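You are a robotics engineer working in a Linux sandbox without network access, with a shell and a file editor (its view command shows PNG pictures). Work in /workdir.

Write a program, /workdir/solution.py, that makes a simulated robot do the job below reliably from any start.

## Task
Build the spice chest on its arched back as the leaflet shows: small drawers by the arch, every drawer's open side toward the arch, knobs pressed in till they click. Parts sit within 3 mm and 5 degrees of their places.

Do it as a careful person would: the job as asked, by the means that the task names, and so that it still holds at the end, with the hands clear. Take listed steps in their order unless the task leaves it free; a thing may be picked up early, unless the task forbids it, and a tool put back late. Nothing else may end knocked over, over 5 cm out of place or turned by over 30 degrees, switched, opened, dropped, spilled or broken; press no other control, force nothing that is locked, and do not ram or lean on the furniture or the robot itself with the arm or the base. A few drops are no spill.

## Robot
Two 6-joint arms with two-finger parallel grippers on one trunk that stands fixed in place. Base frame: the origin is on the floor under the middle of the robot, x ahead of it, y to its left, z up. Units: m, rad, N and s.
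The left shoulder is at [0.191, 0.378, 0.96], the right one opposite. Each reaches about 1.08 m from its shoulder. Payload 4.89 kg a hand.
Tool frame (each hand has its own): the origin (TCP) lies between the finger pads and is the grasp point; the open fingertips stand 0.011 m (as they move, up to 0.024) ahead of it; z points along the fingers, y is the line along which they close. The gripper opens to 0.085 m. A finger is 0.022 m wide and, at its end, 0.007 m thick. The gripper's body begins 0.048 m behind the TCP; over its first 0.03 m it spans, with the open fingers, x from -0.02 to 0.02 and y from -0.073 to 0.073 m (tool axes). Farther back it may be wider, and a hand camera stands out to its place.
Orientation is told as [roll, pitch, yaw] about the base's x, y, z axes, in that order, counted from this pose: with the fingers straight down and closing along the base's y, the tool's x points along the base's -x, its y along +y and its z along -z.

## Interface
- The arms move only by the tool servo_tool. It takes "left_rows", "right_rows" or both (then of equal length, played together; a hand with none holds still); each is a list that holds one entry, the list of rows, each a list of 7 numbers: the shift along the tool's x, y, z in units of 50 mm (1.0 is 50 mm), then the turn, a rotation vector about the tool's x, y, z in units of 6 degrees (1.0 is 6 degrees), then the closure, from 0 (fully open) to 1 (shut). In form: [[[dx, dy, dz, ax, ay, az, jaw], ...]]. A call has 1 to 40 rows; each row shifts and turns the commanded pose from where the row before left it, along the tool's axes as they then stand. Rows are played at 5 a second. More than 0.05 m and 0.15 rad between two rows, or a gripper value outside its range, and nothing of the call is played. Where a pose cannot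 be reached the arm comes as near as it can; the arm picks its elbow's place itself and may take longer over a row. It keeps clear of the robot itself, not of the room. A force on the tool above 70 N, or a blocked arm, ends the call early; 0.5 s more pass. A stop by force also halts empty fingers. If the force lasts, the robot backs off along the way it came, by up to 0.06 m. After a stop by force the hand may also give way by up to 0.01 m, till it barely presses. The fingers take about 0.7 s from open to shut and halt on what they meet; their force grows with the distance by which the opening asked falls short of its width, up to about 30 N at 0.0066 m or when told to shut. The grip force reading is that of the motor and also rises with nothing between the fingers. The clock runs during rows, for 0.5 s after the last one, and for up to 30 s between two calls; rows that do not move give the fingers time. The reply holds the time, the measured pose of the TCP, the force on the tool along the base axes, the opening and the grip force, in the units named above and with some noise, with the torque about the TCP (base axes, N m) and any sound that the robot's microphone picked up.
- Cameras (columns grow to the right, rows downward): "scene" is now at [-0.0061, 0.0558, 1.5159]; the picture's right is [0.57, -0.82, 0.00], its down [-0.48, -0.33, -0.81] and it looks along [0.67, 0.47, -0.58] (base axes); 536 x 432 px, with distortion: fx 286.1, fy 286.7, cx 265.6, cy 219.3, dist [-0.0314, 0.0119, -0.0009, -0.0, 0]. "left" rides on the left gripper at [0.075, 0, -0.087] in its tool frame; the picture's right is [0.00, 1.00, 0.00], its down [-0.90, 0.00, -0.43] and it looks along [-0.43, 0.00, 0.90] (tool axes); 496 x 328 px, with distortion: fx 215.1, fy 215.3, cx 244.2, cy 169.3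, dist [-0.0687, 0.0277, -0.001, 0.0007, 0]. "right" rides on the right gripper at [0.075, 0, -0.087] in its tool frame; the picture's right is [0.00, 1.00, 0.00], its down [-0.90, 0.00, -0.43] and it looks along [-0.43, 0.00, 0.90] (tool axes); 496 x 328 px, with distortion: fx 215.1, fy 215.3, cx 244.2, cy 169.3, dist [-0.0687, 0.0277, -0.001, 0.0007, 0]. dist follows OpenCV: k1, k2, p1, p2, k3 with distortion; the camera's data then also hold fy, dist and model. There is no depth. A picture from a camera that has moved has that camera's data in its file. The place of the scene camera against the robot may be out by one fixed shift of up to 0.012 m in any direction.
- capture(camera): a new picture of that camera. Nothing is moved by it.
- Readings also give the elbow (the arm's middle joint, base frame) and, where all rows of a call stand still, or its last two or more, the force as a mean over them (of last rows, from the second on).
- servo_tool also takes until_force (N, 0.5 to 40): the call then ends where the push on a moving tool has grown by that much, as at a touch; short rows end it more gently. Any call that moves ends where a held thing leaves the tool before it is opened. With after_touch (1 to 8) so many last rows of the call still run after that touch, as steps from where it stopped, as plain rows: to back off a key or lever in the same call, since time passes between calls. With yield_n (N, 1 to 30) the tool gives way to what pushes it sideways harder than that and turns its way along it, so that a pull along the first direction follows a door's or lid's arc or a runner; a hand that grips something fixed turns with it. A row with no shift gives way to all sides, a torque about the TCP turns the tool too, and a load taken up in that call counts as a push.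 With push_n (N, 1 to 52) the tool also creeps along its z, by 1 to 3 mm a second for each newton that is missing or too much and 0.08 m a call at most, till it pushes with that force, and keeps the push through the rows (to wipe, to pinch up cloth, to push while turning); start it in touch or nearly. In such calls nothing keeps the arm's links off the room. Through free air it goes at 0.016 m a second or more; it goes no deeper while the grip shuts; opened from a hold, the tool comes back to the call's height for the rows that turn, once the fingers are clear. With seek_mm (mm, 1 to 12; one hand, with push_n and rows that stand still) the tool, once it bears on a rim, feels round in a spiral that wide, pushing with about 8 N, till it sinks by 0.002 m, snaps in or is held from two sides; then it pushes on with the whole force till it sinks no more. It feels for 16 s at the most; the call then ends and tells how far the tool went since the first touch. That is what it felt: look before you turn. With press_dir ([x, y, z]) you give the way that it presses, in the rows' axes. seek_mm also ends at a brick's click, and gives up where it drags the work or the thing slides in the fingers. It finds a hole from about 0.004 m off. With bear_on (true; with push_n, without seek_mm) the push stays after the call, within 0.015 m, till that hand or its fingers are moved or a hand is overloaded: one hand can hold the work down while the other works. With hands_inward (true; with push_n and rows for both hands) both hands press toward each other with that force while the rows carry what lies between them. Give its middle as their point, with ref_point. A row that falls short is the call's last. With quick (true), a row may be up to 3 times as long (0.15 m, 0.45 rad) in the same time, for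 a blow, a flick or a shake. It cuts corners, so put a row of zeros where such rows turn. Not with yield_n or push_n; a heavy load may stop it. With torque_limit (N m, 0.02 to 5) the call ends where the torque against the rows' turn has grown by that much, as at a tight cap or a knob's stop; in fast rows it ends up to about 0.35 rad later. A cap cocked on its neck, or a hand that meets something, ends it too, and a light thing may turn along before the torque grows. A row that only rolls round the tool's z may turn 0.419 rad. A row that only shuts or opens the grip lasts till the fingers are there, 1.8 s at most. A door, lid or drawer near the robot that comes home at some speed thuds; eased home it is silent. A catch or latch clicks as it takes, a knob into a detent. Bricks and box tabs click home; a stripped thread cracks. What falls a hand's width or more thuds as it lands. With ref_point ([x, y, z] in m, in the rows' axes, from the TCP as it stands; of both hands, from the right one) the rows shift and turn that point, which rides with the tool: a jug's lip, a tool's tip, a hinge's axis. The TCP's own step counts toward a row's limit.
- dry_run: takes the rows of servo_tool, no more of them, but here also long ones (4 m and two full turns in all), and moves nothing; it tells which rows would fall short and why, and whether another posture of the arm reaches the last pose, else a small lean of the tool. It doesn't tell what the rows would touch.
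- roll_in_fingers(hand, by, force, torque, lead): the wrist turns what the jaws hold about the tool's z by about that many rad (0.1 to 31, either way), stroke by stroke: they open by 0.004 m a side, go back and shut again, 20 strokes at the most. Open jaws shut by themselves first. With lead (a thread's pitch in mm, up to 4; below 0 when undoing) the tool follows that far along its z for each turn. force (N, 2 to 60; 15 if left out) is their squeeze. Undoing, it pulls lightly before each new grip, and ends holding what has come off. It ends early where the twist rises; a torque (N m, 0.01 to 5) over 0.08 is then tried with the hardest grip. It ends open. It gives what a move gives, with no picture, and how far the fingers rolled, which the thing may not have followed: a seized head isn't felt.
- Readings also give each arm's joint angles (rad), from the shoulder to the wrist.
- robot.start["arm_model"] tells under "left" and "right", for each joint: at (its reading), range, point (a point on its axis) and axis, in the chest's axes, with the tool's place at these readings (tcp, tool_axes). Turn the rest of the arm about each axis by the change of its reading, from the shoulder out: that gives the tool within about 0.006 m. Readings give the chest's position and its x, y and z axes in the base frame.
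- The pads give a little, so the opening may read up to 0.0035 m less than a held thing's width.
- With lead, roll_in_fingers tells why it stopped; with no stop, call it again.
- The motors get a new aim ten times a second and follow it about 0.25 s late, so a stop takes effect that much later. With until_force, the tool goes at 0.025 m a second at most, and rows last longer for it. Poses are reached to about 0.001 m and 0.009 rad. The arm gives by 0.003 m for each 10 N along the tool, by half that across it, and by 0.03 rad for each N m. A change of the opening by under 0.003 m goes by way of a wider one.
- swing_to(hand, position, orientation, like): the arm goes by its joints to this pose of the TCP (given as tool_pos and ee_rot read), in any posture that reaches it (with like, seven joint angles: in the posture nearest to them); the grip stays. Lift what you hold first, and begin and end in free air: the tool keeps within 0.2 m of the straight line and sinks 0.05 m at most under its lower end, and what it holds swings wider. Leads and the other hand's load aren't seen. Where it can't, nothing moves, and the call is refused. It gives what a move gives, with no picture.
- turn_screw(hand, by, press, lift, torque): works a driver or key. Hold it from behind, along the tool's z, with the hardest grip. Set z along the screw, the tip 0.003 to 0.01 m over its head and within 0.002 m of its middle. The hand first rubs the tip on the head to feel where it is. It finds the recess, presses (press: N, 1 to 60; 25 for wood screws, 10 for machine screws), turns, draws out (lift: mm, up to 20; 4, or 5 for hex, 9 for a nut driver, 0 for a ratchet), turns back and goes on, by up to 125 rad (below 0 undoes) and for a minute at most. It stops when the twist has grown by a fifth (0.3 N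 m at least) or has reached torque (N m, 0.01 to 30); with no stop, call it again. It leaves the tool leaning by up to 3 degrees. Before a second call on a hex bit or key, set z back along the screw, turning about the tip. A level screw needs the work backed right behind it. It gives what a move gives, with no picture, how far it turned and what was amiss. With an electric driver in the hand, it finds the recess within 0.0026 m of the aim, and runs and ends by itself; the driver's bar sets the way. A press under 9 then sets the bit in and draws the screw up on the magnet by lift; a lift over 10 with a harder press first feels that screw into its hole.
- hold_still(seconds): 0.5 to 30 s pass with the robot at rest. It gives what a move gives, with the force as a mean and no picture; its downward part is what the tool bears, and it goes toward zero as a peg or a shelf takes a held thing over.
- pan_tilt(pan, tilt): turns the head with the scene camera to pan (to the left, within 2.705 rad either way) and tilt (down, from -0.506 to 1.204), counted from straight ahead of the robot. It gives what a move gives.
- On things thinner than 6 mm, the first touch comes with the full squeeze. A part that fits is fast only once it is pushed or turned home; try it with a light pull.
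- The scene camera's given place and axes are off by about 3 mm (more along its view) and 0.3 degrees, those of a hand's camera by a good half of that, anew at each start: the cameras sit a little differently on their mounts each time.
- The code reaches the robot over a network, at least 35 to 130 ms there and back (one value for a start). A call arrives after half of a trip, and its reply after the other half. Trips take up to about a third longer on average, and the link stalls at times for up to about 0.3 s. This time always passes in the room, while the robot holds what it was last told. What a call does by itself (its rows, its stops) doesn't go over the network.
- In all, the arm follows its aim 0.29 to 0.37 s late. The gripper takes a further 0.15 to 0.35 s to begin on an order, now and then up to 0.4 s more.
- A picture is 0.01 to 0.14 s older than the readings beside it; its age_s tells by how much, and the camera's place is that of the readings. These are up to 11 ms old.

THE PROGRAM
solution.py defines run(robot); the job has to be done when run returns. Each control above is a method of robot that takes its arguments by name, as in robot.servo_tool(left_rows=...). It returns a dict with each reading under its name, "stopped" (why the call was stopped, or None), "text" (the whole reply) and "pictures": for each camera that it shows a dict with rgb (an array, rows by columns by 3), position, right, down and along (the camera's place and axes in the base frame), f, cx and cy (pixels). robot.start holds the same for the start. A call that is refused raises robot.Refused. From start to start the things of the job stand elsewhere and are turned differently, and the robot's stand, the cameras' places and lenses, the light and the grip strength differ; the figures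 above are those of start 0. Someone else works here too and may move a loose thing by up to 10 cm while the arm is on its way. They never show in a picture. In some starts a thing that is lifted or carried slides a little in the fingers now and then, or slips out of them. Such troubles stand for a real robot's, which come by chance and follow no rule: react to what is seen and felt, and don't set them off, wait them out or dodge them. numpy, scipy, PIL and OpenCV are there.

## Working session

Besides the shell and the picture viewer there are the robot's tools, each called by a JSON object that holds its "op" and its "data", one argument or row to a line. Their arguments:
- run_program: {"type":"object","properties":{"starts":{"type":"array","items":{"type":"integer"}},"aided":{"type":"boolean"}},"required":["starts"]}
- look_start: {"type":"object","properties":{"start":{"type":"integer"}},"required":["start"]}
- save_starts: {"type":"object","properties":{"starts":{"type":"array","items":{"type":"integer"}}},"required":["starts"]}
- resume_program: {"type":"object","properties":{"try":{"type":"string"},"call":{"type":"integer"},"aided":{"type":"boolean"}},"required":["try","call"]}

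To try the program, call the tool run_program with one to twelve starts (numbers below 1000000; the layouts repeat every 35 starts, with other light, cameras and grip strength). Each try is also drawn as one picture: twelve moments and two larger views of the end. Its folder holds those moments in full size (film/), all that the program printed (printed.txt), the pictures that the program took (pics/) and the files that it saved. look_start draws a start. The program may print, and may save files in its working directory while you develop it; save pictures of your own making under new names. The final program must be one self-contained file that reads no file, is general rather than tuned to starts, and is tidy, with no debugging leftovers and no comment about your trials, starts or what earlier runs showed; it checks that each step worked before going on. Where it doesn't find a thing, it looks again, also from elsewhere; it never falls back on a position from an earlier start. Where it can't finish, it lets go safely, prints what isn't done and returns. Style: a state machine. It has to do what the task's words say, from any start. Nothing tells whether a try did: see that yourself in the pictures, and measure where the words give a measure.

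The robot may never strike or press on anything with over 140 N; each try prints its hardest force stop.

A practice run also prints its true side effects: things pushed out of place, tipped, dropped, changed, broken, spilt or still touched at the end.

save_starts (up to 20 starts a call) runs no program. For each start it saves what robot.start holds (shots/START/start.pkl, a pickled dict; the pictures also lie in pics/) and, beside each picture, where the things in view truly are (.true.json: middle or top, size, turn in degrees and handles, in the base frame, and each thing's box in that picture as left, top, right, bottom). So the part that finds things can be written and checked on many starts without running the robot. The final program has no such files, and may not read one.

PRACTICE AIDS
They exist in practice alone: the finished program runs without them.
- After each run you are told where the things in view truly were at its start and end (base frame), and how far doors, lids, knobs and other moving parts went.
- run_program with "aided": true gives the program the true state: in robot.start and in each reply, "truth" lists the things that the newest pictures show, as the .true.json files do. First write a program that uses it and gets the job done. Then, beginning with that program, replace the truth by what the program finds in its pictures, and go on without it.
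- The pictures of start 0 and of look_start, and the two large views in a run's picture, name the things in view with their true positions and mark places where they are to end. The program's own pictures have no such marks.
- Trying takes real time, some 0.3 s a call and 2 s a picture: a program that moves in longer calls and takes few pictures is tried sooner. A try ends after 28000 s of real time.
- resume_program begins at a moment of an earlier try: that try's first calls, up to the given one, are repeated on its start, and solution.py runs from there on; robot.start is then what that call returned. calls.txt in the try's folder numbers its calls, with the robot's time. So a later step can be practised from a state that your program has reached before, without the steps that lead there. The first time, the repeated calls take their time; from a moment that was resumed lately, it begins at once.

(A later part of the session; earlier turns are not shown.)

```bash
cd /workdir; cat dev/src/70_finding.py
```

```text
# --------------------------------------------------------------------------------------
# Finding the parts.
# --------------------------------------------------------------------------------------

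LONG_BOARDS = (PLAIN, GROOVED, SHELF, SIDE)
FAMILIES = ((BACK,), LONG_BOARDS, (DIVIDER,), (WIDE,), (SMALL,), (BLOCK,), (KNOB,))
LOOK_ALIKE = {SIDE: (0, np.pi), GROOVED: (0, np.pi), SHELF: (0, np.pi), SMALL: (0, QUARTER)}
STANDING_KNOB = pose((0, 0, 15 * MM))
SUNK_KNOB = pose((0, 0, 15 * MM - STEM_LENGTH))
LYING_KNOB = pose((0, 0, 8 * MM), turn(X * np.radians(76)))  # with its stem toward +y
UPTURNED_KNOB = pose((0, 0, 15 * MM), turn(X * np.pi))
CLEAN, SURE, FOUND, LOST = 0.9, 0.75, 0.6, 0.4  # shares of support
CERTAIN = 5  # evidence, in edge samples
SEATED = 2 * MM  # a part that seems to stand no higher than this is home
RISEN = 7 * MM  # more than a bevel can deceive by


class Plane:
    """A level square of the room, as the pictures show it from above."""

    def __init__(self, centre, radius, z, cell=2 * MM):
        ticks = np.arange(-radius, radius, cell, dtype=np.float32)
        x, y = np.meshgrid(float(centre[0]) + ticks, float(centre[1]) + ticks)
        self.points, self.cell, self.z = np.stack([x, y, np.full_like(x, z)], -1), cell, z

    def seen(self, view):
        """Each cell's pixel, and how much this picture counts there."""
        uv = view.project(self.points).astype(np.float32)
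        return uv, (sample(view.free, uv) > 0.99) / norm(self.points - view.eye).astype(np.float32) ** 2

    def vacant(self, boxes):
        """1 where none of the boxes stands at this height."""
        mask = np.ones(self.points.shape[:2], np.uint8)
        for points in (corners([box]) for box in boxes):
            if points[:, 2].max() > self.z - 8 * MM:
                cells = (points[:, :2] - self.points[0, 0, :2]) / self.cell
                cv2.fillConvexPoly(mask, cv2.convexHull(cells.round().astype(np.int32)), 0)
        return mask


def match_outline(shape, views, centre, radius, z, count, taken):
    """The likeliest poses of an upright part whose frame is at height z, by its upper rim."""
    edges = shape.edges[shape.edges[:, 2, 2] > 0.9]
    rim, outward = edges[:, 0], edges[:, 4]
    extent = norm(rim[:, :2]).max()
    plane = Plane(centre, radius + extent + 0.01, z + rim[0, 2])
    angles = np.arange(8, dtype=np.float32) * np.float32(np.pi / 8)
    edge, wood, seen = 0, 0, 0.2
    for view in views:
        uv, weight = plane.seen(view)
        image = cv2.GaussianBlur(np.log(sample(view.rgb, uv) + 20), (0, 0), 0.6)
        gx, gy = cv2.Sobel(image, -1, 1, 0), cv2.Sobel(image, -1, 0, 1)
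        straight, slanted = (gx * gx - gy * gy).sum(2), 2 * (gx * gy).sum(2)
        lines = (np.sqrt(np.maximum(straight * np.cos(2 * a) + slanted * np.sin(2 * a), 0)) for a in angles)
        edge = edge + np.stack([cv2.dilate(ramp(line, 0.3, 1.2), np.ones((2, 2))) for line in lines]) * weight
        wood, seen = wood + sample(view.maps[shape.material], uv) * weight, seen + weight
    edge, wood = (edge / seen).reshape(8, -1), wood / seen * plane.vacant(taken)
    near = norm(plane.points[..., :2] - centre[:2]) < radius
    start, wood = np.flatnonzero((cv2.dilate(wood, np.ones((7, 7))) > 0.5) & near), wood.ravel()
    order = np.argsort(np.arange(len(rim)) * 0.618 % 1)[:72]
    found = []
    for yaw in np.arange(0, 2 * np.pi if shape is BACK else np.pi, min(0.1, 4 * MM / extent)):
        points, normals = rim @ turn(UP * yaw).T, outward @ turn(UP * yaw).T
        on, inside = (np.round(p[:, :2] / plane.cell).astype(int) @ (1, len(near))
                      for p in (points, points - 4 * MM * normals))
        bins = np.round(np.arctan2(normals[:, 1], normals[:, 0]) / angles[1]).astype(int) % 8
        cells, score = start, np.zeros(len(start))
        for batch, keep in zip(np.split(order, (14, 30)), (1500, 300, 25)):
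            score = score + sum(edge[bins[i], cells + on[i]] * wood[cells + inside[i]] for i in batch)
            best = np.argsort(-score)[:keep]
            cells, score = cells[best], score[best]
        found += [(s / len(order), cell, yaw) for s, cell in zip(score, cells)]
    poses = []
    for score, cell, yaw in sorted(found, reverse=True):
        x, y, _ = plane.points.reshape(-1, 3)[cell]
        if score < 0.2 or len(poses) == count:
            break
        if all(norm(T[:2, 3] - (x, y)) > 0.02 for T in poses):
            poses.append(flat_pose(x, y, z, yaw))
    return poses


def match_heads(views, centre, radius, z, count, taken):
    """The middles of round walnut patches at height z."""
    plane = Plane(centre, radius, z)
    wood, seen = 0, 0.2
    for view in views:
        uv, weight = plane.seen(view)
        wood, seen = wood + sample(view.maps["walnut"], uv) * weight, seen + weight
    wood = (wood / seen) ** 2
    blob = (cv2.GaussianBlur(wood, (0, 0), 2.5) - cv2.GaussianBlur(wood, (0, 0), 8)) * plane.vacant(taken)
    peaks = (blob == cv2.dilate(blob, np.ones((11, 11)))) & (blob > 0.22)
    points = plane.points[peaks][np.argsort(-blob[peaks])]
    return points[np.any([~hidden(view.eye, points, taken) for view in views], 0)][:count]


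def knob_guesses(bench, views, centre, radius, count):
    """Poses in which a knob may stand or lie, on the table or on top of something."""
    taken = bench.others()
    solid = boxes_of(part for part in bench.parts if part.shape is not KNOB) + bench.rack
    floors = {0, 2 * BLOCK.half[2]} | (set() if bench.unseen else {BACK_THICKNESS, RACK_HEIGHT, BACK_THICKNESS + DEPTH})
    for floor, rest in itertools.product(floors, (STANDING_KNOB, SUNK_KNOB, LYING_KNOB, UPTURNED_KNOB)):
        if floor < 0.02 and rest is SUNK_KNOB:
            continue
        head = apply(rest, UP * KNOB_HEAD)
        for point in match_heads(views, centre, radius, bench.z + floor + head[2], count, taken):
            borne = hidden(point, [point - UP * (head[2] + 4 * MM)], solid)[0]
            if borne or not floor or (rest is SUNK_KNOB and bench.missing[BLOCK] and not bench.unseen):
                yield flat_pose(*point[:2], bench.z + floor) @ shifted(rest, -head * (1, 1, 0))


def guesses(bench, shape, views, centre, radius, count, known):
    """Poses in which a part of this shape may be beside the known parts, each with how far it may be off."""
    if shape is KNOB:
        return [(T, on_bench(0.02, 0.5 * MM)) for T in knob_guesses(bench, views, centre, radius, count)]
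    height = BACK_THICKNESS if shape is BACK else shape.half[2] + RACK_FLOOR * (shape in BOARDS)
    upright = match_outline(shape, views, centre, radius, bench.z + height, count, boxes_of(known))
    found = [(T, on_bench(0.02, 0.2 * MM, 0.002)) for T in upright]
    if shape in BOARDS + DRAWERS and not bench.unseen:
        found += [(T, anyhow()) for T in match_box(shape, views, centre, radius, bench.z, 2 * count, known)]
    return found


def closest(views, point, count=4):
    """The views that show this point best."""
    def cost(view):
        shown = sample(view.free, view.project(point + 0.03 * SIGNS)).mean()
        return norm(view.eye - point) / (shown + 0.05)

    return sorted(views, key=cost)[:count]


def is_lying_knob(shape, T):
    return shape is KNOB and abs(T[2, 2]) < 0.5


def match_silhouette(poses, views):
    """Of these poses of a knob, each shifted about, the one whose outline best parts walnut from all else."""
    shifts = np.array([(x, y, 0) for x, y in itertools.product(np.arange(-5, 6) * 1.5 * MM, repeat=2)])
    scores = np.zeros((len(poses), len(shifts)))
    for (score, T), view, side in itertools.product(zip(scores, poses), views, (1, -1)):
        edges = KNOB.edges_from(local(T, view.eye))
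        points = apply(T, edges[:, 0] + 0.2 * side * edges[:, 3]) + shifts[:, None]
        score += side * sample(view.maps["walnut"], view.project(points)).mean(1)
    best = np.unravel_index(scores.argmax(), scores.shape)
    return shifted(poses[best[0]], shifts[best[1]])


def near_misses(shape, T, views):
    """T itself, and poses whose edges are easily mistaken for those at T."""
    if is_lying_knob(shape, T):
        middle = apply(T, UP * KNOB_HEAD / 2)
        return [T, match_silhouette([turned_about(T, middle, UP * yaw) for yaw in np.arange(24) * np.pi / 12], views)]
    if shape in LONG_BOARDS:
        return [T @ pose(X * shift * MM) for shift in (0, -3, 3, -6, 6)]
    return [T]


def best_match(shape, poses, spread, views, blockers, reaches=(3, 1.5)):
    """The part that fits best, starting from each of these poses, and its support."""
    parts = [Part(shape, T) for T in poses]
    for part in parts:
        fit({part: spread}, views, blockers=blockers, reaches=reaches)
    return max(((part, support(part, views, blockers)) for part in parts), key=lambda pair: pair[1].score)


def best_spin(shape, T, spread, views, blockers):
    """A part of this shape near T, slid along and turned the way that fits best, and its support."""
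    T = T if T[2, 2] > 0 or shape is KNOB else T @ FLIPS[2]
    if shape in (*LONG_BOARDS, WIDE):
        slid = (T @ pose(X * shift * MM) for shift in range(-26, 27, 2))
        T = max(slid, key=lambda T: support(Part(shape, T), views, blockers).score)
    poses = [spun(near, spin) for near in near_misses(shape, T, views) for spin in LOOK_ALIKE.get(shape, (0,))]
    return best_match(shape, poses, spread, views, blockers)


def credible(bench, part, seen, strict):
    """Whether a fit stands for a part, and not for edges of the chest, the rack or the leaflet."""
    if part.shape in BOARDS + DRAWERS and not bench.unseen:
        sunk = min(corners(part.boxes)[:, 2].min() - bench.z, clearance(part.boxes, boxes_of(bench.built))) < -4 * MM
        beyond = local(bench.frame, part.p)[0] > bench.extent[1][0] + 0.03
        if sunk or beyond or (strict and (seen.share < 0.7 or seen.score < 45)):
            return False
    return seen.share > FOUND and seen.score > 10


def sightings(bench, shapes, views, centre, radius, strict):
    """For each spot where one of these look-alike shapes shows, the best fit of each of them there."""
    rated, sure = [], []
    for guessed in dict.fromkeys(shapes):
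        for T, spread in guesses(bench, guessed, closest(views, centre), centre, radius,
                                 len(shapes) - len(sure) + 2, bench.parts + sure):
            if len(sure) == len(shapes):
                break
            near, blockers = closest(views, T[:3, 3]), boxes_of(bench.parts + sure) + bench.rack
            shown = sum(sample(view.free, view.project(apply(T, corners(guessed.boxes)))).mean() for view in near)
            if shown < 1.7 or overlaps(Part(guessed, T), sure):
                continue
            if guessed is not KNOB:
                T = best_match(guessed, [spun(T, yaw) for yaw in (0, -0.04, 0.04)], spread, near, blockers, (4, 2))[0].T
            kinds = {shape: best_spin(shape, T, spread, near, blockers) for shape in set(shapes)}
            part, seen = max(kinds.values(), key=lambda pair: pair[1].score)
            rated.append((part, seen, kinds))
            sure += [part] * (seen.share > SURE and seen.count > 200)
    found = {}
    for part, seen, kinds in sorted(rated, key=lambda entry: -entry[1].score):
        if credible(bench, part, seen, strict) and not overlaps(part, bench.parts + list(found)):
            found[part] = [kinds[shape] for shape in shapes]
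    return list(found.values())


def identify(bench, views, centre, radius, strict):
    """Adds to the bench the missing parts that the views show near the centre."""
    for family in FAMILIES:
        shapes = [shape for shape in family for _ in range(bench.missing[shape])]
        if shapes and (bench.rack or KNOB not in family):
            table = sightings(bench, shapes, views, centre, radius, strict)
            scores = np.reshape([[seen.score for _, seen in row] for row in table], (-1, len(shapes)))
            for row, column in zip(*linear_sum_assignment(-scores)):
                part = table[row][column][0]
                bench.add(part)
                orient(part, closest(views, part.p), bench.others(part) + bench.rack)


def overlaps(part, parts):
    for other in parts:
        allowed = 12 * MM if (part.shape is KNOB) != (other.shape is KNOB) else 7 * MM
        if clearance(part.boxes[:1], other.boxes[:1]) < -allowed:
            return True
    return False


def hollowness(drawer, side, view, blockers):
    """Evidence, from -1 to 1, that this long face is open: its rim and the inner walls differ in shade."""
    half, sight = drawer.shape.half, local(drawer.T, view.eye)
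    spots = np.array(list(itertools.product(np.linspace(-1, 1, 31) * (half[0] - 2 * MM), [side * half[1]],
                                            np.arange(-26, 31, 2) * MM)))
    rays, points = spots - sight, apply(drawer.T, spots)
    zone = ((np.sign(rays) * (half - 4 * MM) - spots) / rays).argmin(1)
    zone[(zone == 0) & (rays[:, 0] > 0)] = 3
    inset = np.minimum(half[0] - np.abs(spots[:, 0]), (half[2] - spots[:, 2]) / 2.4)
    zone[inset < 6 * MM], zone[inset < 2.5 * MM] = -1, 4
    uv = view.project(points)
    zone[(sample(view.free, uv) < 0.99) | hidden(view.eye, points, blockers)] = -1
    shades = [np.median(np.log(sample(view.rgb, uv)[zone == k, 1] + 6)) for k in range(5) if (zone == k).sum() > 8]
    if len(shades) < 2:
        return 0.0
    level = ramp(-unit(sight)[2], -0.75, -0.6)  # seen steeply, an open face may well look shut
    weight = ramp(side * unit(sight)[1], 0.3, 0.7) * ramp(-norm(sight), -0.45, -0.25) * max(level, 0.08)
    return weight * np.clip((np.ptp(shades) - 0.28 - 0.17 * level) / 0.15, -1, 1)


def dowel_holes(side, end, view, blockers):
    """Evidence, from -1 to 1 for each, that this edge of a side has the dowel holes: they show as dark spots."""
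    evidence = 0.0
    for x in (-DOWEL_Y, DOWEL_Y):
        points = apply(side.T, [(x + along * MM, 0, end * DEPTH / 2) for along in (-8, 8, -2, 0, 2)])
        uv, sight = view.project(points), view.eye - points[3]
        if (sample(view.free, uv) > 0.99).all() and not hidden(view.eye, points, blockers).any():
            shades = sample(view.tones, uv)[:, 0]
            weight = ramp(end * unit(sight) @ side.T[:3, 2] / norm(sight), 2, 5)
            evidence += weight * np.clip((shades[:2].min() - shades[2:].min() - 0.2) / 0.15, -1, 1)
    return evidence


def orient(part, views, blockers):
    """Turns the part's frame the way round that its grooves, holes and open side show. Tells whether it did."""
    if part.shape not in WRONG_FLIPS:
        return False
    for i, flip in enumerate(FLIPS):
        trial = Part(part.shape, part.T @ flip)
        part.evidence[i] += support(trial, views, blockers).score
        for view, sign in itertools.product(views, (1, -1)):
            if part.shape in DRAWERS:
                part.evidence[i] += 20 * sign * hollowness(trial, sign, view, blockers)
            if part.shape is SIDE:
                part.evidence[i] -= 20 * sign * dowel_holes(trial, sign, view, blockers)
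    if part.certainty > -1:
        return False
    best = max(WRONG_FLIPS[part.shape], key=lambda i: part.evidence[i] + FLIPS[i][2, 2])
    part.T, part.evidence = part.T @ FLIPS[best], part.evidence[np.arange(4) ^ best]
    return True


def review(bench, views):
    """Forgets the loose parts that the views show to be gone, and gives them."""
    gone = []
    for part in bench.loose(*BOARDS, *DRAWERS, BLOCK, KNOB):
        trial, blockers = Part(part.shape, part.T), bench.others(part) + bench.rack
        near = [view for view in closest(views, part.p) if norm(view.eye - part.p) < 0.42]
        if support(trial, near, blockers).count > 60:
            fit({trial: on_bench(3 * MM)}, near, blockers=blockers, reaches=(3, 1.5))
            if support(trial, near, blockers).share < LOST:
                bench.parts.remove(part)
                gone.append(part)
    return gone


def best_fit(part, poses, spread, views, blockers):
    """The support and the pose of the best fit from these poses; the first is kept unless another is clearly better."""
    best, seen = best_match(part.shape, poses[:1], spread, views, blockers, (2.5, 1.5))
    to_beat = seen.score + 3 + 0.02 * seen.count

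    def consider(starts, reaches):
        nonlocal best, seen, to_beat
        other, other_seen = best_match(part.shape, starts, spread, views, blockers, reaches)
        if other_seen.score > to_beat:
            best, seen, to_beat = other, other_seen, other_seen.score

    for T in poses:
        consider([T], (7, 3.5, 1.5))
        if seen.share > SURE:
            break
    consider(near_misses(part.shape, best.T, views), (3, 1.5))
    return seen, best.T


def fit_cameras(rig, back, views):
    """Fits the back and the hand cameras' places together, from several heights. Gives the best support."""
    rated = []
    for lift in (0, 3, -3, 6, -6, 0):
        back.T = flat_pose(*back.p + UP * lift * MM, heading(back.T[:3, 0]))
        rig.left.mount = rig.right.mount = np.eye(4)
        fit({back: on_bench(lift=0.01, tilt=0.001)}, views, reaches=(8, 5, 3, 1.5, 5, 3, 1.5, 1.5), calibrate=rig.arms)
        rated.append((support(back, views), back.T, rig.left.mount, rig.right.mount))
        seen, back.T, rig.left.mount, rig.right.mount = max(rated, key=lambda entry: entry[0].share)
    return seen


def fit_in_hand(bench, part, views):
    """Fits a held part, which may have slid or swung between the pads. Gives its support."""
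    arm = part.carrier
    slides = itertools.product((0, -0.012, 0.012), (0, 0.01), (0, -0.1, 0.1, -0.22, 0.22))
    poses = [arm.T @ pose((x, 0, z), turn(Y * pitch)) @ part.offset for x, z, pitch in slides]
    seen, T = best_fit(part, poses[:1] if part.shape is KNOB else poses, in_hand(arm), views, bench.others(part))
    if seen.share > LOST:
        part.T = T
    return seen


def fit_chest(bench, views, loose=None, reaches=(6, 3, 1.5, 1.5)):
    """Fits the chest as far as it is built, and these parts with it. Gives its support."""
    back, loose = bench.back, loose or {}
    back.T = flat_pose(*back.p[:2], bench.z + BACK_THICKNESS, heading(back.T[:3, 0]))
    fixed = [part for part in bench.built if part not in loose]
    fit({**loose, back: on_bench(4 * MM, 0.3 * MM, 0.001)}, views, fixed, bench.others(back, *fixed, *loose), reaches)
    shares, counts = np.array([support(part, views, bench.others(part)) for part in [back] + fixed]).T
    return Support(shares @ counts / (counts.sum() + 1), counts.sum())


def find_chest(bench, views):
    """Fits the chest where it was, or wherever it has been moved to. Gives its support."""
    back, rated = bench.back, []
    for T in [back.T] + match_outline(BACK, views, back.p, 0.15, back.p[2], 3, []):
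        back.T = T
        rated.append((fit_chest(bench, views), back.T))
    seen, back.T = max(rated, key=lambda pair: max(pair[0].share, LOST))
    return seen


def stands_proud(bench, part, place, views):
    """How far a part that was built in stands above its place, or None if it is not there."""
    home = min(place_poses(bench.back.T, place), key=lambda T: norm(rotvec(inv(T) @ part.T)))
    ends = part.shape.half * [(-1, 0, 1), (1, 0, 1)]
    poses = [shifted(home, UP * height) for height in np.arange(0, place.entry, 8 * MM)]
    if part.shape.half[0] > 0.05:
        poses += [home @ pose(UP * ends[1, 0] * abs(pitch), turn(Y * pitch)) for pitch in np.linspace(-0.42, 0.42, 8)]
    seen, T = best_fit(part, poses, on_bench(2 * MM, 2 * MM, 0.015), views, bench.others(part))
    off = local(home, apply(T, ends)) - ends
    aside = np.abs(off.mean(0)) - 0.04 * part.shape.half
    if seen.share < LOST or aside[:2].max() > 3.5 * MM or np.ptp(off[:, 2]) > 0.02:
        return None
    high = off[:, 2].max()
    part.T = T if high > SEATED else home
    return high
```

```bash
cd /workdir; cat dev/src/20_parts.py; cat dev/src/50_fitting.py
```

```text
# --------------------------------------------------------------------------------------
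# The parts. A part's frame lies in its middle: x along it, z up as it sits in the chest,
# and grooves, sockets or the open side toward +y. The chest's frame lies on the back's
# upper face, midway between the dowels, with y toward the arch.
# --------------------------------------------------------------------------------------

DEPTH = 70 * MM  # of the carcass, its boards and the drawers
BACK_THICKNESS = 9 * MM
DOWEL_X, DOWEL_Y, DOWEL_HEIGHT = 100 * MM, 31 * MM, 12 * MM
RACK_FLOOR, RACK_HEIGHT = 6 * MM, 16 * MM
BEVEL_HEIGHT, BEVEL_WIDTH = 4, 1.5  # mm
STEM_LENGTH, KNOB_HEAD = 10 * MM, 9 * MM  # the head's middle lies so far above the knob's


def rectangle(half_x, half_y):
    return [(-half_x, half_y), (-half_x, -half_y), (half_x, -half_y), (half_x, half_y)]


def hole(x, y, radius):
    return [(x + radius * np.cos(a), y - radius * np.sin(a)) for a in np.arange(12) * np.pi / 6]


class Shape:
    """A part's bounding box and its edges, sampled to points. Sizes are given in mm."""

    def __init__(self, name, material, size, middle=(0, 0, 0)):
        self.name, self.material = name, material
        self.half = np.array(size) * MM / 2
        self.boxes = [(pose(np.array(middle) * MM), self.half)]
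        # For each sample: its point, the edge's direction, then for both faces that meet
        # there the normal and the way across the face to its far edge.
        self.edges = np.zeros((0, 6, 3))

    def edges_from(self, eye):
        return self.edges

    def add_edge(self, a, b, *faces):
        count = max(1, round(norm(b - a) / 3))
        for t in (np.arange(count) + 0.5) / count:
            row = [(a + t * (b - a)) * MM, unit(b - a), faces[0], faces[1] * MM, faces[2], faces[3] * MM]
            self.edges = np.concatenate([self.edges, [row]])

    def add_prism(self, outline, low, high, top=True, bottom=True, uprights=True):
        """An upright prism; the outline runs with the wood on its left."""
        points = np.column_stack([outline, np.zeros(len(outline))])
        for a, b, c in zip(points, np.roll(points, -1, 0), np.roll(points, -2, 0)):
            out, next_out = cross(unit(b - a), UP), cross(unit(c - b), UP)
            if top:
                self.add_edge(a + high * UP, b + high * UP, UP, -9 * out, out, (low - high) * UP)
            if bottom:
                self.add_edge(a + low * UP, b + low * UP, -UP, -9 * out, out, (high - low) * UP)
            if uprights and cross(out, next_out)[2] > 0.5:
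                self.add_edge(b + low * UP, b + high * UP, out, a - b, next_out, c - b)
        return self

    def add_bevel(self, end):
        """The upper (+1) or lower (-1) end of a box that is bevelled all round there."""
        half = self.half / MM
        points = np.column_stack([rectangle(*half[:2]), np.full(4, end * (half[2] - BEVEL_HEIGHT))])
        for a, b in zip(points, np.roll(points, -1, 0)):
            out = cross(unit(b - a), UP)
            slope = end * BEVEL_HEIGHT * UP - BEVEL_WIDTH * out
            normal = unit(BEVEL_HEIGHT * out + end * BEVEL_WIDTH * UP)
            self.add_edge(a, b, out, -9 * end * UP, normal, 3 * slope)
            self.add_edge(a + slope, b + slope, end * UP, -9 * out, normal, -3 * slope)
        return self


class Turned(Shape):
    """A part turned on a lathe; its edges are its outline as it shows from the eye."""

    def __init__(self, name, material, profile):
        z, radius = np.array(profile, float).T
        super().__init__(name, material, (2 * radius.max(), 2 * radius.max(), np.ptp(z)))
        self.z = np.linspace(z[0], z[-1], 61) * MM
        self.radius = np.interp(self.z, z * MM, radius * MM)

    def edges_from(self, eye):
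        sight = unit(eye)
        aside = unit(cross(UP, sight) + 1e-9)
        upward, onward = cross(sight, aside), cross(UP, aside)
        sine, cosine = upward[2], np.copysign(max(abs(sight[2]), 0.07), sight[2])
        middle, extent = self.z * sine, self.radius * abs(cosine)
        low, high = (middle - extent).min(), (middle + extent).max()
        levels = low + (high - low) * (1 - np.cos(np.linspace(0.08, np.pi - 0.08, 22))) / 2
        offsets = (levels[:, None] - middle) / cosine
        widths = np.sqrt(np.maximum(self.radius ** 2 - offsets ** 2, 0))
        widest = np.arange(len(levels)), widths.argmax(1)
        spine = np.outer(self.z[widest[1]], UP) + np.outer(offsets[widest], onward)
        flank = np.outer(widths[widest], aside)
        points = np.vstack([spine + flank, (spine - flank)[::-1]])
        inward = unit(np.cross(sight, np.roll(points, -1, 0) - np.roll(points, 1, 0)))
        front = np.broadcast_to(sight, points.shape)
        return np.stack([points, np.cross(inward, sight), front, 9 * MM * inward, -front, 9 * MM * inward], 1)


def board_shape(name, length, shoulders, thickness, notches=(), end=0):
    """Notches are (middle, width at the face, width at the bottom, depth)."""
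    outline = rectangle(shoulders / 2, thickness / 2)
    for x, mouth, bottom, deep in sorted(notches, reverse=True):
        y = thickness / 2
        outline += [(x + mouth / 2, y), (x + bottom / 2, y - deep), (x - bottom / 2, y - deep), (x - mouth / 2, y)]
    shape = Shape(name, "cherry", (length, thickness, 70))
    shape.add_prism(outline, -35, 35, uprights=end < thickness)
    if end:
        shape.add_prism(rectangle(length / 2, end / 2), -31, 31, top=False, bottom=False)
    return shape


def box_shape(name, size, holes, bevel=0):
    x, y, z = np.array(size) / 2
    shape = Shape(name, "pine", size).add_prism(rectangle(x, y), bevel - z, z, bottom=not bevel)
    for at in holes:
        shape.add_prism(hole(at, 0, 4.8), -z, z, bottom=False, uprights=False)
    return shape.add_bevel(-1) if bevel else shape


def back_shape():
    radius = (106 ** 2 + 34 ** 2) / (2 * 34)
    angles = np.linspace(1, -1, 25) * np.arcsin(106 / radius)
    arch = [(radius * np.sin(a), 110 - radius * (1 - np.cos(a))) for a in angles]
    shape = Shape("arched back", "cherry", (212, 186, 9), middle=(0, 17, -4.5))
    shape.add_prism([(-106, -76), (106, -76)] + arch, -9, 0, uprights=False)
    for x, y in rectangle(DOWEL_X, DOWEL_Y):
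        shape.boxes.append(bar((x, y, 0), (x, y, DOWEL_HEIGHT), 3 * MM, 3 * MM))
    return shape.add_prism(hole(0, 94, 4.8), -9, 0, bottom=False, uprights=False)


GROOVES = [(x, 8.6, 8.6, 3) for x in (-32.67, 32.67)]
BACK = back_shape()
SIDE = board_shape("side", 152, 152, 12, [(-62, 7.6, 10.8, 6), (0, 10.6, 10.6, 4), (62, 7.6, 10.8, 6)])
PLAIN = board_shape("plain dovetailed board", 199, 187, 12, end=10)
GROOVED = board_shape("grooved dovetailed board", 199, 187, 12, GROOVES, end=10)
SHELF = board_shape("shelf", 195, 191, 10, GROOVES, end=10)
DIVIDER = Shape("divider", "cherry", (56, 8, 70)).add_prism(rectangle(28, 4), -31, 31, top=False, bottom=False)
DIVIDER.add_bevel(1).add_bevel(-1)
WIDE = box_shape("wide drawer", (186, 50, 70), [0], BEVEL_HEIGHT)
SMALL = box_shape("small drawer", (56, 50, 70), [0], BEVEL_HEIGHT)
BLOCK = box_shape("knob block", (190, 48, 22), [-67.5, -22.5, 22.5, 67.5])
KNOB = Turned("knob", "walnut", [(-15, 3.7), (-13, 4.5), (-5.2, 4.5), (-5, 7.5), (-1.5, 5.4), (2, 5.4),
                                 (5.5, 9.8), (9, 10.5), (12.5, 10), (14.2, 7.5), (15, 3)])
BOARDS = (SIDE, PLAIN, GROOVED, SHELF, DIVIDER)
DRAWERS = (WIDE, SMALL)
# The ways round that a part's box looks the same: as it is, and turned over about x, y and z.
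FLIPS = [np.diag([*signs, 1.0]) for signs in ((1, 1, 1), (1, -1, -1), (-1, 1, -1), (-1, -1, 1))]
WRONG_FLIPS = {SIDE: [1, 2, 3], GROOVED: [1, 3], SHELF: [1, 3], WIDE: [1, 2, 3], SMALL: [1, 2, 3]}

# entry: how far above home the part engages; touch: the push (N) that it takes without turning in the fingers
Place = namedtuple("Place", "shape x y z spins entry touch")
QUARTER = np.pi / 2
DRAWER_PLACES = [Place(SMALL, x * 65.33 * MM, 30.5 * MM, DEPTH / 2, (0,), DEPTH, 4) for x in (-1, 1, 0)]
DRAWER_PLACES.append(Place(WIDE, 0, -30.5 * MM, DEPTH / 2, (0,), DEPTH, 2.5))
LEAFLET = [Place(SIDE, DOWEL_X, 0, DEPTH / 2, (QUARTER,), DOWEL_HEIGHT, 8),
           Place(SIDE, -DOWEL_X, 0, DEPTH / 2, (-QUARTER,), DOWEL_HEIGHT, 8),
           Place(PLAIN, 0, -62 * MM, DEPTH / 2, (0, np.pi), DEPTH, 2.5),
           Place(GROOVED, 0, 62 * MM, DEPTH / 2, (np.pi,), DEPTH, 2.5),
           Place(SHELF, 0, 0, DEPTH / 2, (0,), DEPTH, 2.5),
           *(Place(DIVIDER, x * 32.67 * MM, 30.5 * MM, DEPTH / 2, (QUARTER, -QUARTER), DEPTH, 4) for x in (-1, 1)),
           *DRAWER_PLACES,
           *(Place(KNOB, drawer.x, drawer.y, DEPTH + KNOB.half[2] - STEM_LENGTH,
                   tuple(np.arange(16) * np.pi / 8), STEM_LENGTH, 4) for drawer in DRAWER_PLACES)]
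KIT = Counter([BACK, BLOCK] + [place.shape for place in LEAFLET])


def place_poses(back_pose, place):
    return [back_pose @ flat_pose(place.x, place.y, place.z, spin) for spin in place.spins]


class Part:
    """A shape and where it was last seen. It moves with its carrier: a hand or the back."""

    def __init__(self, shape, T):
        self.shape, self.offset, self.carrier = shape, T, None
        self.evidence = np.zeros(len(FLIPS))  # for each way round that it may be

    @property
    def T(self):
        return self.carrier.T @ self.offset if self.carrier else self.offset

    @T.setter
    def T(self, T):
        self.offset = inv(self.carrier.T) @ T if self.carrier else T

    def ride(self, carrier):
        self.carrier, self.T = carrier, self.T

    @property
    def p(self):
        return self.T[:3, 3]

    @property
    def boxes(self):
        return moved_boxes(self.T, self.shape.boxes)

    @property
    def certainty(self):
        """How much more speaks for the part being this way round than any wrong one."""
        return self.evidence[0] - self.evidence[WRONG_FLIPS.get(self.shape, [])].max(initial=-np.inf)


def boxes_of(parts, *but):
    return [box for part in parts if part not in but for box in part.boxes]


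# --------------------------------------------------------------------------------------
# Fitting the parts' edges to pictures.
# --------------------------------------------------------------------------------------

EDGE_NOISE = 1.0  # pixels
VIEW_SPREAD = np.diag(np.repeat([0.3 * MM, 0.001], 3))
MOUNT_SPREAD = np.diag(np.repeat([3 * MM, 0.005], 3))


def visible_edges(part, view, blockers):
    """The part's edge samples that show clearly: points, pixels, normals, inward signs."""
    edges = part.shape.edges_from(local(part.T, view.eye)) @ part.T[:3, :3].T
    points = edges[:, 0] + part.p
    uv = view.project(points)
    facing = np.einsum("nfk,nk->nf", edges[:, (2, 4)], unit(view.eye - points)) > 0
    faint = facing.all(1) & ((edges[:, 2] * edges[:, 4]).sum(1) > 0.8)
    keep = facing.any(1) & ~faint & (uv > 6).all(1) & (uv < view.size - 7).all(1)
    edges, points, uv, facing = edges[keep], points[keep], uv[keep], facing[keep]
    if not len(points):
        return points, uv, uv, np.zeros(0)
    along = view.project(points + MM * edges[:, 1]) - uv
    normal = unit(along)[:, ::-1] * (1, -1)
    across = view.project(points[:, None] + edges[:, (3, 5)]) - uv[:, None]
    breadth = np.einsum("nfk,nk->nf", across, normal) * facing
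    sliver = ((np.abs(breadth) > 0.3) & (np.abs(breadth) < 2.2)).any(1)
    widest = breadth[np.arange(len(uv)), np.abs(breadth).argmax(1)]
    end_on = np.abs((edges[:, 1] * unit(view.eye - points)).sum(1)) > 0.95
    blockers = list(blockers) + part.boxes * (part.shape is not KNOB)
    keep = ~sliver & ~end_on & (sample(view.free, uv) > 0.99) & ~hidden(view.eye, points, blockers)
    return points[keep], uv[keep], normal[keep], np.sign(widest[keep])


def find_edges(view, material, uv, normal, inward, reach):
    """How far along each normal the picture's edge lies, and how clear it is (0 to 1)."""
    steps = np.arange(-reach - 2, reach + 2.1, 0.5)
    line = uv[:, None] + steps[:, None] * normal[:, None]
    aside = 0.6 * normal[:, None, ::-1] * (1, -1)
    profile = sum(sample(view.linear, line + s * aside, cv2.INTER_CUBIC) for s in (-1, 1)) / 2
    slope = norm(profile[:, 2:] - profile[:, :-2])
    level = np.maximum(profile, 0) + 0.004
    contrast = norm((level[:, 6:] - level[:, :-6]) / (level[:, 6:] + level[:, :-6]))
    before, here, after = slope[:, 1:-3], slope[:, 2:-2], slope[:, 3:-1]
    behind = line[:, 3:-3] + 2 * (inward[:, None] * normal)[:, None]
    wood = sample(view.maps[material], behind)
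    clear = ramp(contrast, 0.07, 0.35) * (0.25 + 0.75 * wood) * ((here >= before) & (here > after))
    best = np.arange(len(uv)), (clear * np.exp(-0.5 * (steps[3:-3] / reach) ** 2)).argmax(1)
    bend = np.minimum(before[best] - 2 * here[best] + after[best], -1e-9)
    return steps[3:-3][best[1]] + np.clip(0.25 * (before[best] - after[best]) / bend, -0.5, 0.5), clear[best]


def small_motion(v):
    return pose(v[:3], turn(v[3:]))


def fit(loose, views, fixed=(), blockers=(), reaches=(5, 3, 1.5, 1.5), calibrate=()):
    """Moves parts till their edges lie on those in the pictures.

    `loose` maps each part to how far it may be off. `fixed` parts steady the pictures and
    their carriers. The cameras of the arms in `calibrate` are refitted as well.
    """
    parts = list(loose) + list(fixed)
    spreads = {**loose, **dict.fromkeys(views, VIEW_SPREAD), **dict.fromkeys(calibrate, MOUNT_SPREAD)}
    column = {thing: np.arange(6 * i, 6 * i + 6) for i, thing in enumerate(spreads)}
    total = np.zeros(6 * len(spreads))
    for reach in reaches:
        terms = []
        for view, part in itertools.product(views, parts):
            points, uv, normal, inward = visible_edges(part, view, [*blockers, *boxes_of(parts, part)])
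            if len(points) < 4:
                continue
            q = local(view.T, points)
            pull = np.einsum("nak,nk->na", view.pixels(q[:, None] + 1e-5 * np.eye(3)) - uv[:, None], normal) / 1e-5
            slopes = dict.fromkeys((view, view.arm), -np.hstack([pull, np.cross(q, pull)]))
            pull = pull @ view.T[:3, :3].T
            for body in loose.keys() & {part, part.carrier}:
                slopes[body] = np.hstack([pull, np.cross(points - body.p, pull)])
            things = [thing for thing in slopes if thing in column]
            terms.append((np.concatenate([column[thing] for thing in things]),
                          np.hstack([slopes[thing] @ spreads[thing] for thing in things]),
                          *find_edges(view, part.shape.material, uv, normal, inward, reach)))
        change = np.zeros(len(total))
        for scale in (1, 0.5, 0.3, 0.25):
            H, b = np.eye(len(total)), -total
            for own, J, offset, clear in terms:
                weight = clear / (1 + ((J @ change[own] - offset) / (scale * reach)) ** 2) ** 2 / EDGE_NOISE ** 2
                H[np.ix_(own, own)] += (J.T * weight) @ J
                b[own] += J.T @ (weight * offset)
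            change = np.linalg.solve(H, b)
        for part in loose:
            total[column[part]] += change[column[part]]
            part.T = pose(part.p) @ small_motion(loose[part] @ change[column[part]]) @ pose(-part.p) @ part.T
        for arm in calibrate:
            total[column[arm]] += change[column[arm]]
            arm.mount = arm.mount @ small_motion(MOUNT_SPREAD @ change[column[arm]])


class Support(namedtuple("Support", "share count")):
    """The share of a part's visible edge samples that the pictures bear out, and their number."""

    @property
    def score(self):
        return (self.share - 0.45) * self.count


def support(part, views, blockers=()):
    hits = []
    for view in views:
        points, uv, normal, inward = visible_edges(part, view, blockers)
        if len(points):
            offset, clear = find_edges(view, part.shape.material, uv, normal, inward, 1.5)
            hits += list(ramp(clear, 0, 0.5) * ramp(-np.abs(offset), -1.5, -0.5))
    return Support(float(sum(hits) / (len(hits) + 3)), len(hits))


def on_bench(shift=0.02, lift=1.5 * MM, tilt=0.004):
    """How far a part that stands on something level may be off."""
    return np.diag([shift, shift, lift, tilt, tilt, 10 * shift])


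def anyhow():
    """How far a part that lies or leans in any way may be off."""
    return on_bench(0.02, 0.02, 0.2)


def in_hand(arm):
    """How far a part between two flat pads may be off."""
    R = arm.T[:3, :3]
    return block_diag(R, R) @ np.diag([3 * MM, 0.4 * MM, 3 * MM, 0.01, 0.05, 0.008])
```

```bash
cd /workdir; ls runs/031_start93 | head -50; ls runs/031_start93/film; cat runs/031_start93/printed.txt | tail -30; cat dev/off.py; cat dev/see.py; cat dev/trace.py
```

```text
c001.pkl
c001.png
c003.pkl
c003.png
c005.pkl
c005.png
c008.pkl
c008.png
c010.pkl
c010.png
c012.pkl
c012.png
c014.pkl
c014.png
c017.pkl
c017.png
c019.pkl
c019.png
c021.pkl
c021.png
c023.pkl
c023.png
c026.pkl
c026.png
c028.pkl
c028.png
c030.pkl
c030.png
c032.pkl
c032.png
c034.pkl
c034.png
c036.pkl
c036.png
c038.pkl
c038.png
c040.pkl
c040.png
c042.pkl
c042.png
c044.pkl
c044.png
c053.pkl
c053.png
c063.pkl
c063.png
c065.pkl
c065.png
c067.pkl
c067.png
00_0s.png
01_46s.png
02_94s.png
03_150s.png
04_241s.png
05_375s.png
06_519s.png
07_712s.png
08_879s.png
09_1085s.png
10_1268s.png
11_1521s.png
carry: the right arm stopped in row 9 (right hand): the held thing left the tool; the commanded pose is now the measured one
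enter: the plain dovetailed board does not find its way in
enter: the plain dovetailed board does not find its way in
enter: the plain dovetailed board does not find its way in
enter: the plain dovetailed board does not find its way in
enter: the plain dovetailed board does not find its way in
enter: the plain dovetailed board does not find its way in
enter: the plain dovetailed board does not find its way in
enter: the plain dovetailed board does not find its way in
enter: the plain dovetailed board does not find its way in
enter: the plain dovetailed board does not find its way in
enter: the plain dovetailed board does not find its way in
enter: the plain dovetailed board does not find its way in
Not done: 1 x plain dovetailed board, 1 x grooved dovetailed board, 1 x shelf, 2 x divider, 3 x small drawer, 1 x wide drawer, 4 x knob
"""offline helpers: load program modules and saved views"""
import glob,pickle,time,sys,os
os.environ['OPENBLAS_NUM_THREADS']='1'
for f in sorted(glob.glob('/workdir/dev/src/*.py')): exec(compile(open(f).read(),f,'exec'))
np.set_printoptions(precision=2,suppress=True,linewidth=170)
def log(*a): print(*a)
class Fake:
    Refused=Exception
def rundir(run): return glob.glob(f'/workdir/runs/*{run}')[-1]
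def open_run(run):
    r=Fake(); r.start=pickle.load(open(rundir(run)+'/first.pkl','rb')); rig=Rig(r); rig.dir=rundir(run)
    f=rig.dir+'/cast.pkl'
    if not os.path.exists(f):
        import re
        L=open(rig.dir+'/log.txt').read(); m=re.search(r'>> calibrate.*?>> survey.*?#(\d+) capture',L,re.S); c=[np.zeros(3)]*2
        if m:
            ns=[int(n) for n in re.findall(r'#(\d+) capture',m.group(0))]; vs=[getview(rig,n,False) for n in ns[:-1]]; b=getbench(rig,getview(rig,ns[-1]))
            c=[colour_cast([v for v in vs if v.arm is a],b.back) for a in rig.arms]; rig.readings=r.start
        pickle.dump(c,open(f,'wb'))
    rig.left.cast,rig.right.cast=pickle.load(open(f,'rb')); rig.left.mount=rig.right.mount=np.eye(4)
    return rig
def caps(rig): return [int(os.path.basename(f)[1:-4]) for f in sorted(glob.glob(rig.dir+'/c[0-9]*.pkl'))]
def getview(rig,n,mounts=True):
    d=pickle.load(open(f'{rig.dir}/c{n:03d}.pkl','rb')); p=d['picture']; p['rgb']=cv2.imread(f'{rig.dir}/c{n:03d}.png')[...,::-1].copy()
    rig.readings=d['last']
    if mounts: rig.left.mount,rig.right.mount=d['mounts']
    v=View(p,getattr(rig,d['camera'],None),rig.left.boxes()+rig.right.boxes()); v.d=d; v.n=n; return v
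def overlay(v,parts,sc=2,blockers=(),crop=None,mask=True):
    im=cv2.resize(np.asarray(v.rgb).astype(np.uint8)[...,::-1],None,fx=sc,fy=sc,interpolation=cv2.INTER_CUBIC)
    if mask:
        cs,_=cv2.findContours(cv2.resize(v.free.astype(np.uint8),None,fx=sc,fy=sc,interpolation=0),cv2.RETR_LIST,1); cv2.drawContours(im,cs,-1,(255,0,255),1)
    for p in parts:
        P,uv,n,inw=visible_edges(p,v,boxes_of(parts,p)+list(blockers))
        if not len(P): continue
        o,c=find_edges(v,p.shape.material,uv,n,inw,1.5)
        for u,a,b in zip((uv+.5)*sc-.5,o,c): cv2.circle(im,tuple((u*16).round().astype(int)),12,(0,255,0) if abs(a)<.9 and b>.25 else (255,0,0),-1,cv2.LINE_AA,4)
    if crop is not None:
        c,r=crop; u=((v.project(np.asarray(c))+.5)*sc); im=cv2.getRectSubPix(im,(r,r),tuple(map(float,u)))
    if v.arm: im=im[::-1,::-1].copy()
    cv2.putText(im,str(v.n),(3,14),0,.5,(0,255,255)); return im
def sheet(ims,cols,out='/workdir/v/a.png'):
    H=max(i.shape[0] for i in ims);W=max(i.shape[1] for i in ims)
    ims=[cv2.copyMakeBorder(i,0,H-i.shape[0],0,W-i.shape[1],0) for i in ims]
    while len(ims)%cols: ims.append(np.zeros_like(ims[0]))
    cv2.imwrite(out,np.vstack([np.hstack(ims[k:k+cols]) for k in range(0,len(ims),cols)]))
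def show(T): return '(%.1f %.1f %.1f) yaw %.2f tilt %.2f'%(*(T[:3,3]*1e3),np.degrees(heading(T[:3,0])),np.degrees(angle_between(T[:3,2],UP)))
def dev6(A,B):
    D=inv(A)@B; return '[%.1f %.1f %.1f]mm [%.0f %.0f %.0f]mrad'%(*(D[:3,3]*1e3),*(rotvec(D)*1e3))
SH={s.name:s for s in BOARDS+DRAWERS+(BACK,BLOCK,KNOB)}
def getbench(rig,v):
    b=Bench(rig); st=v.d['state']; b.frame=st['frame']
    if isinstance(st['fixtures'],tuple): b.rack,b.outline,b.unseen=st['fixtures']
    b.parts=[Part(SH[n],T) for n,T,c in st['parts']]
    for p,(n,T,c) in zip(b.parts,st['parts']):
        if c: p.ride(b.back if c=='back' else getattr(rig,c))
    return b
class _U(pickle.Unpickler):
    def persistent_load(s,i): return s.robot if i[0]=='robot' else globals()[i[1]] if i[0]=='cls' else SH[i[1]]
def getjob(path,robot=None):
    u=_U(open(path,'rb')); u.robot=robot or Fake(); j=u.load()
    for a in j.rig.arms: vars(a).setdefault('cast',np.zeros(3))
    vars(j).setdefault('clicked',set()); vars(j).setdefault('searched_in_vain',False)
    return j

def wrap(angle): return (angle + np.pi) % (2 * np.pi) - np.pi
# see.py run scale cols n1 n2 ... : overlay believed parts (state at next capture if n ends with +)
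exec(open('/workdir/dev/off.py').read())
rig=open_run(sys.argv[1]); sc=float(sys.argv[2]); ims=[]; ns=caps(rig)
for a in sys.argv[4:]:
    n=int(a.rstrip('-')); v=getview(rig,n); b=getbench(rig,v)
    ims.append(overlay(v,[] if a.endswith('-') else b.parts,sc=sc,mask=not a.endswith('-')))
sheet(ims,int(sys.argv[3]))
# ---- dev tracing of the state machine
import builtins,traceback
def print(*a,**k):
    builtins.print(*a,**k)
    if not k: log('!!',*a)
def _wrap(cls,name,after=None):
    f=getattr(cls,name)
    @functools.wraps(f)
    def g(self,*a,**k):
        if after is None:
            log('>>',name,self.place and self.place.shape.name,'cpu%.0f'%time.process_time())
            if name in('choose','recover','carry','check','dispatch'): _snap(self,name)
            if name==STOP_AT: return None
        r=f(self,*a,**k)
        if after: after(self,r,*a)
        return r
    setattr(cls,name,g)
class _P(pickle.Pickler):
    def persistent_id(s,o):
        if isinstance(o,Shape): return ('shape',o.name)
        if isinstance(o,Spy): return ('robot',)
        if isinstance(o,type) and globals().get(o.__name__) is o and o.__module__==__name__: return ('cls',o.__name__)
class _U(pickle.Unpickler):
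    def persistent_load(s,i): return s.robot if i[0]=='robot' else globals()[i[1]] if i[0]=='cls' else {h.name:h for h in KIT}[i[1]]
def _snap(job,name):
    r=job.rig.readings; job.rig.readings={k:v for k,v in r.items() if k!='pictures'}
    with open(f's{job.rig.robot.n:03d}_{name}.job','wb') as f: _P(f).dump(job)
STOP_AT=None; RESUME=None
for _n,_f in list(vars(Assembly).items()):
    if callable(_f) and not isinstance(_f,staticmethod) and _f.__code__.co_argcount==1 and _n not in('run','report','note_rack','grasp','check_grip','let_go','count_trouble','last_look','close_in'): _wrap(Assembly,_n)
_wrap(Bench,'add',lambda s,r,p:log('   found',p.shape.name,show(p.T)))
_wrap(Assembly,'measure',lambda s,r,v:log('   at',dev6(s.home,s.held.part.T),'slid',dev6(inv(s.held.hold.T),s.held.part.offset),'chest',show(s.bench.back.T)[:30],'sup %.2f %d'%support(s.held.part,v,s.bench.others(s.held.part)),'%.2f %d'%_FC[0]))
_sp=stands_proud
def stands_proud(b,p,pl,v):
    r=_sp(b,p,pl,v); log('   sits',p.shape.name[:8],r and round(r*1e3,1),_BF[0],'chest %.2f'%_FC[0][0]); return r
_bf=best_fit; _BF=[0]
def best_fit(p,poses,*a,**k):
    r=_bf(p,poses,*a,**k); _BF[0]=dev6(poses[0],r[1])+' sup %.2f %d'%r[0]; return r
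_wrap(Assembly,'lower_to',lambda s,r,*a:log('   h',dev6(s.home,s.held.part.T),'*' if r else ''))
_wrap(Assembly,'grasp',lambda s,r:log('   grasped',s.held.part.shape.name,s.held.arm.name,'cost %.2f'%s.held.hold.cost,show(s.held.part.T),'w',s.held.arm.width,_BF[0]))
_fc=fit_chest; _FC=[0]
def fit_chest(*a,**k):
    r=_fc(*a,**k); _FC[0]=r; return r
_fi=find_chest
def find_chest(*a,**k):
    r=_fi(*a,**k); _FC[0]=r; return r
_or=orient
def orient(p,*a):
    r=_or(p,*a)
    if p.shape in WRONG_FLIPS: log('   orient flip',r,p.evidence-p.evidence[0],show(p.T))
    return r
def run(robot):
    cv2.setNumThreads(1)
    try:
        if RESUME:
            first=pickle.load(open(os.path.dirname(RESUME)+'/first.pkl','rb')); robot.start={**first,**robot.start}
            u=_U(open(RESUME,'rb')); u.robot=Spy(robot); job=u.load(); u.robot.rig=job.rig; u.robot.last=job.rig.readings; _JOB[:]=[job.bench]
            u.robot.n=int(os.path.basename(RESUME)[1:].split('_')[0])
            fresh=Assembly(u.robot); u.robot.rig=job.rig; _JOB[:]=[job.bench]
            for a,b in((job,fresh),(job.bench,fresh.bench),(job.rig,fresh.rig),*zip(job.rig.arms,fresh.rig.arms)):
                for k,v in vars(b).items(): vars(a).setdefault(k,v)
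            job.locate=getattr(job,os.path.basename(RESUME)[:-4].split('_',1)[1])
        else: job=Assembly(Spy(robot))
        job.run()
    except Exception as e: log(traceback.format_exc()); builtins.print('CRASH',repr(e))
```

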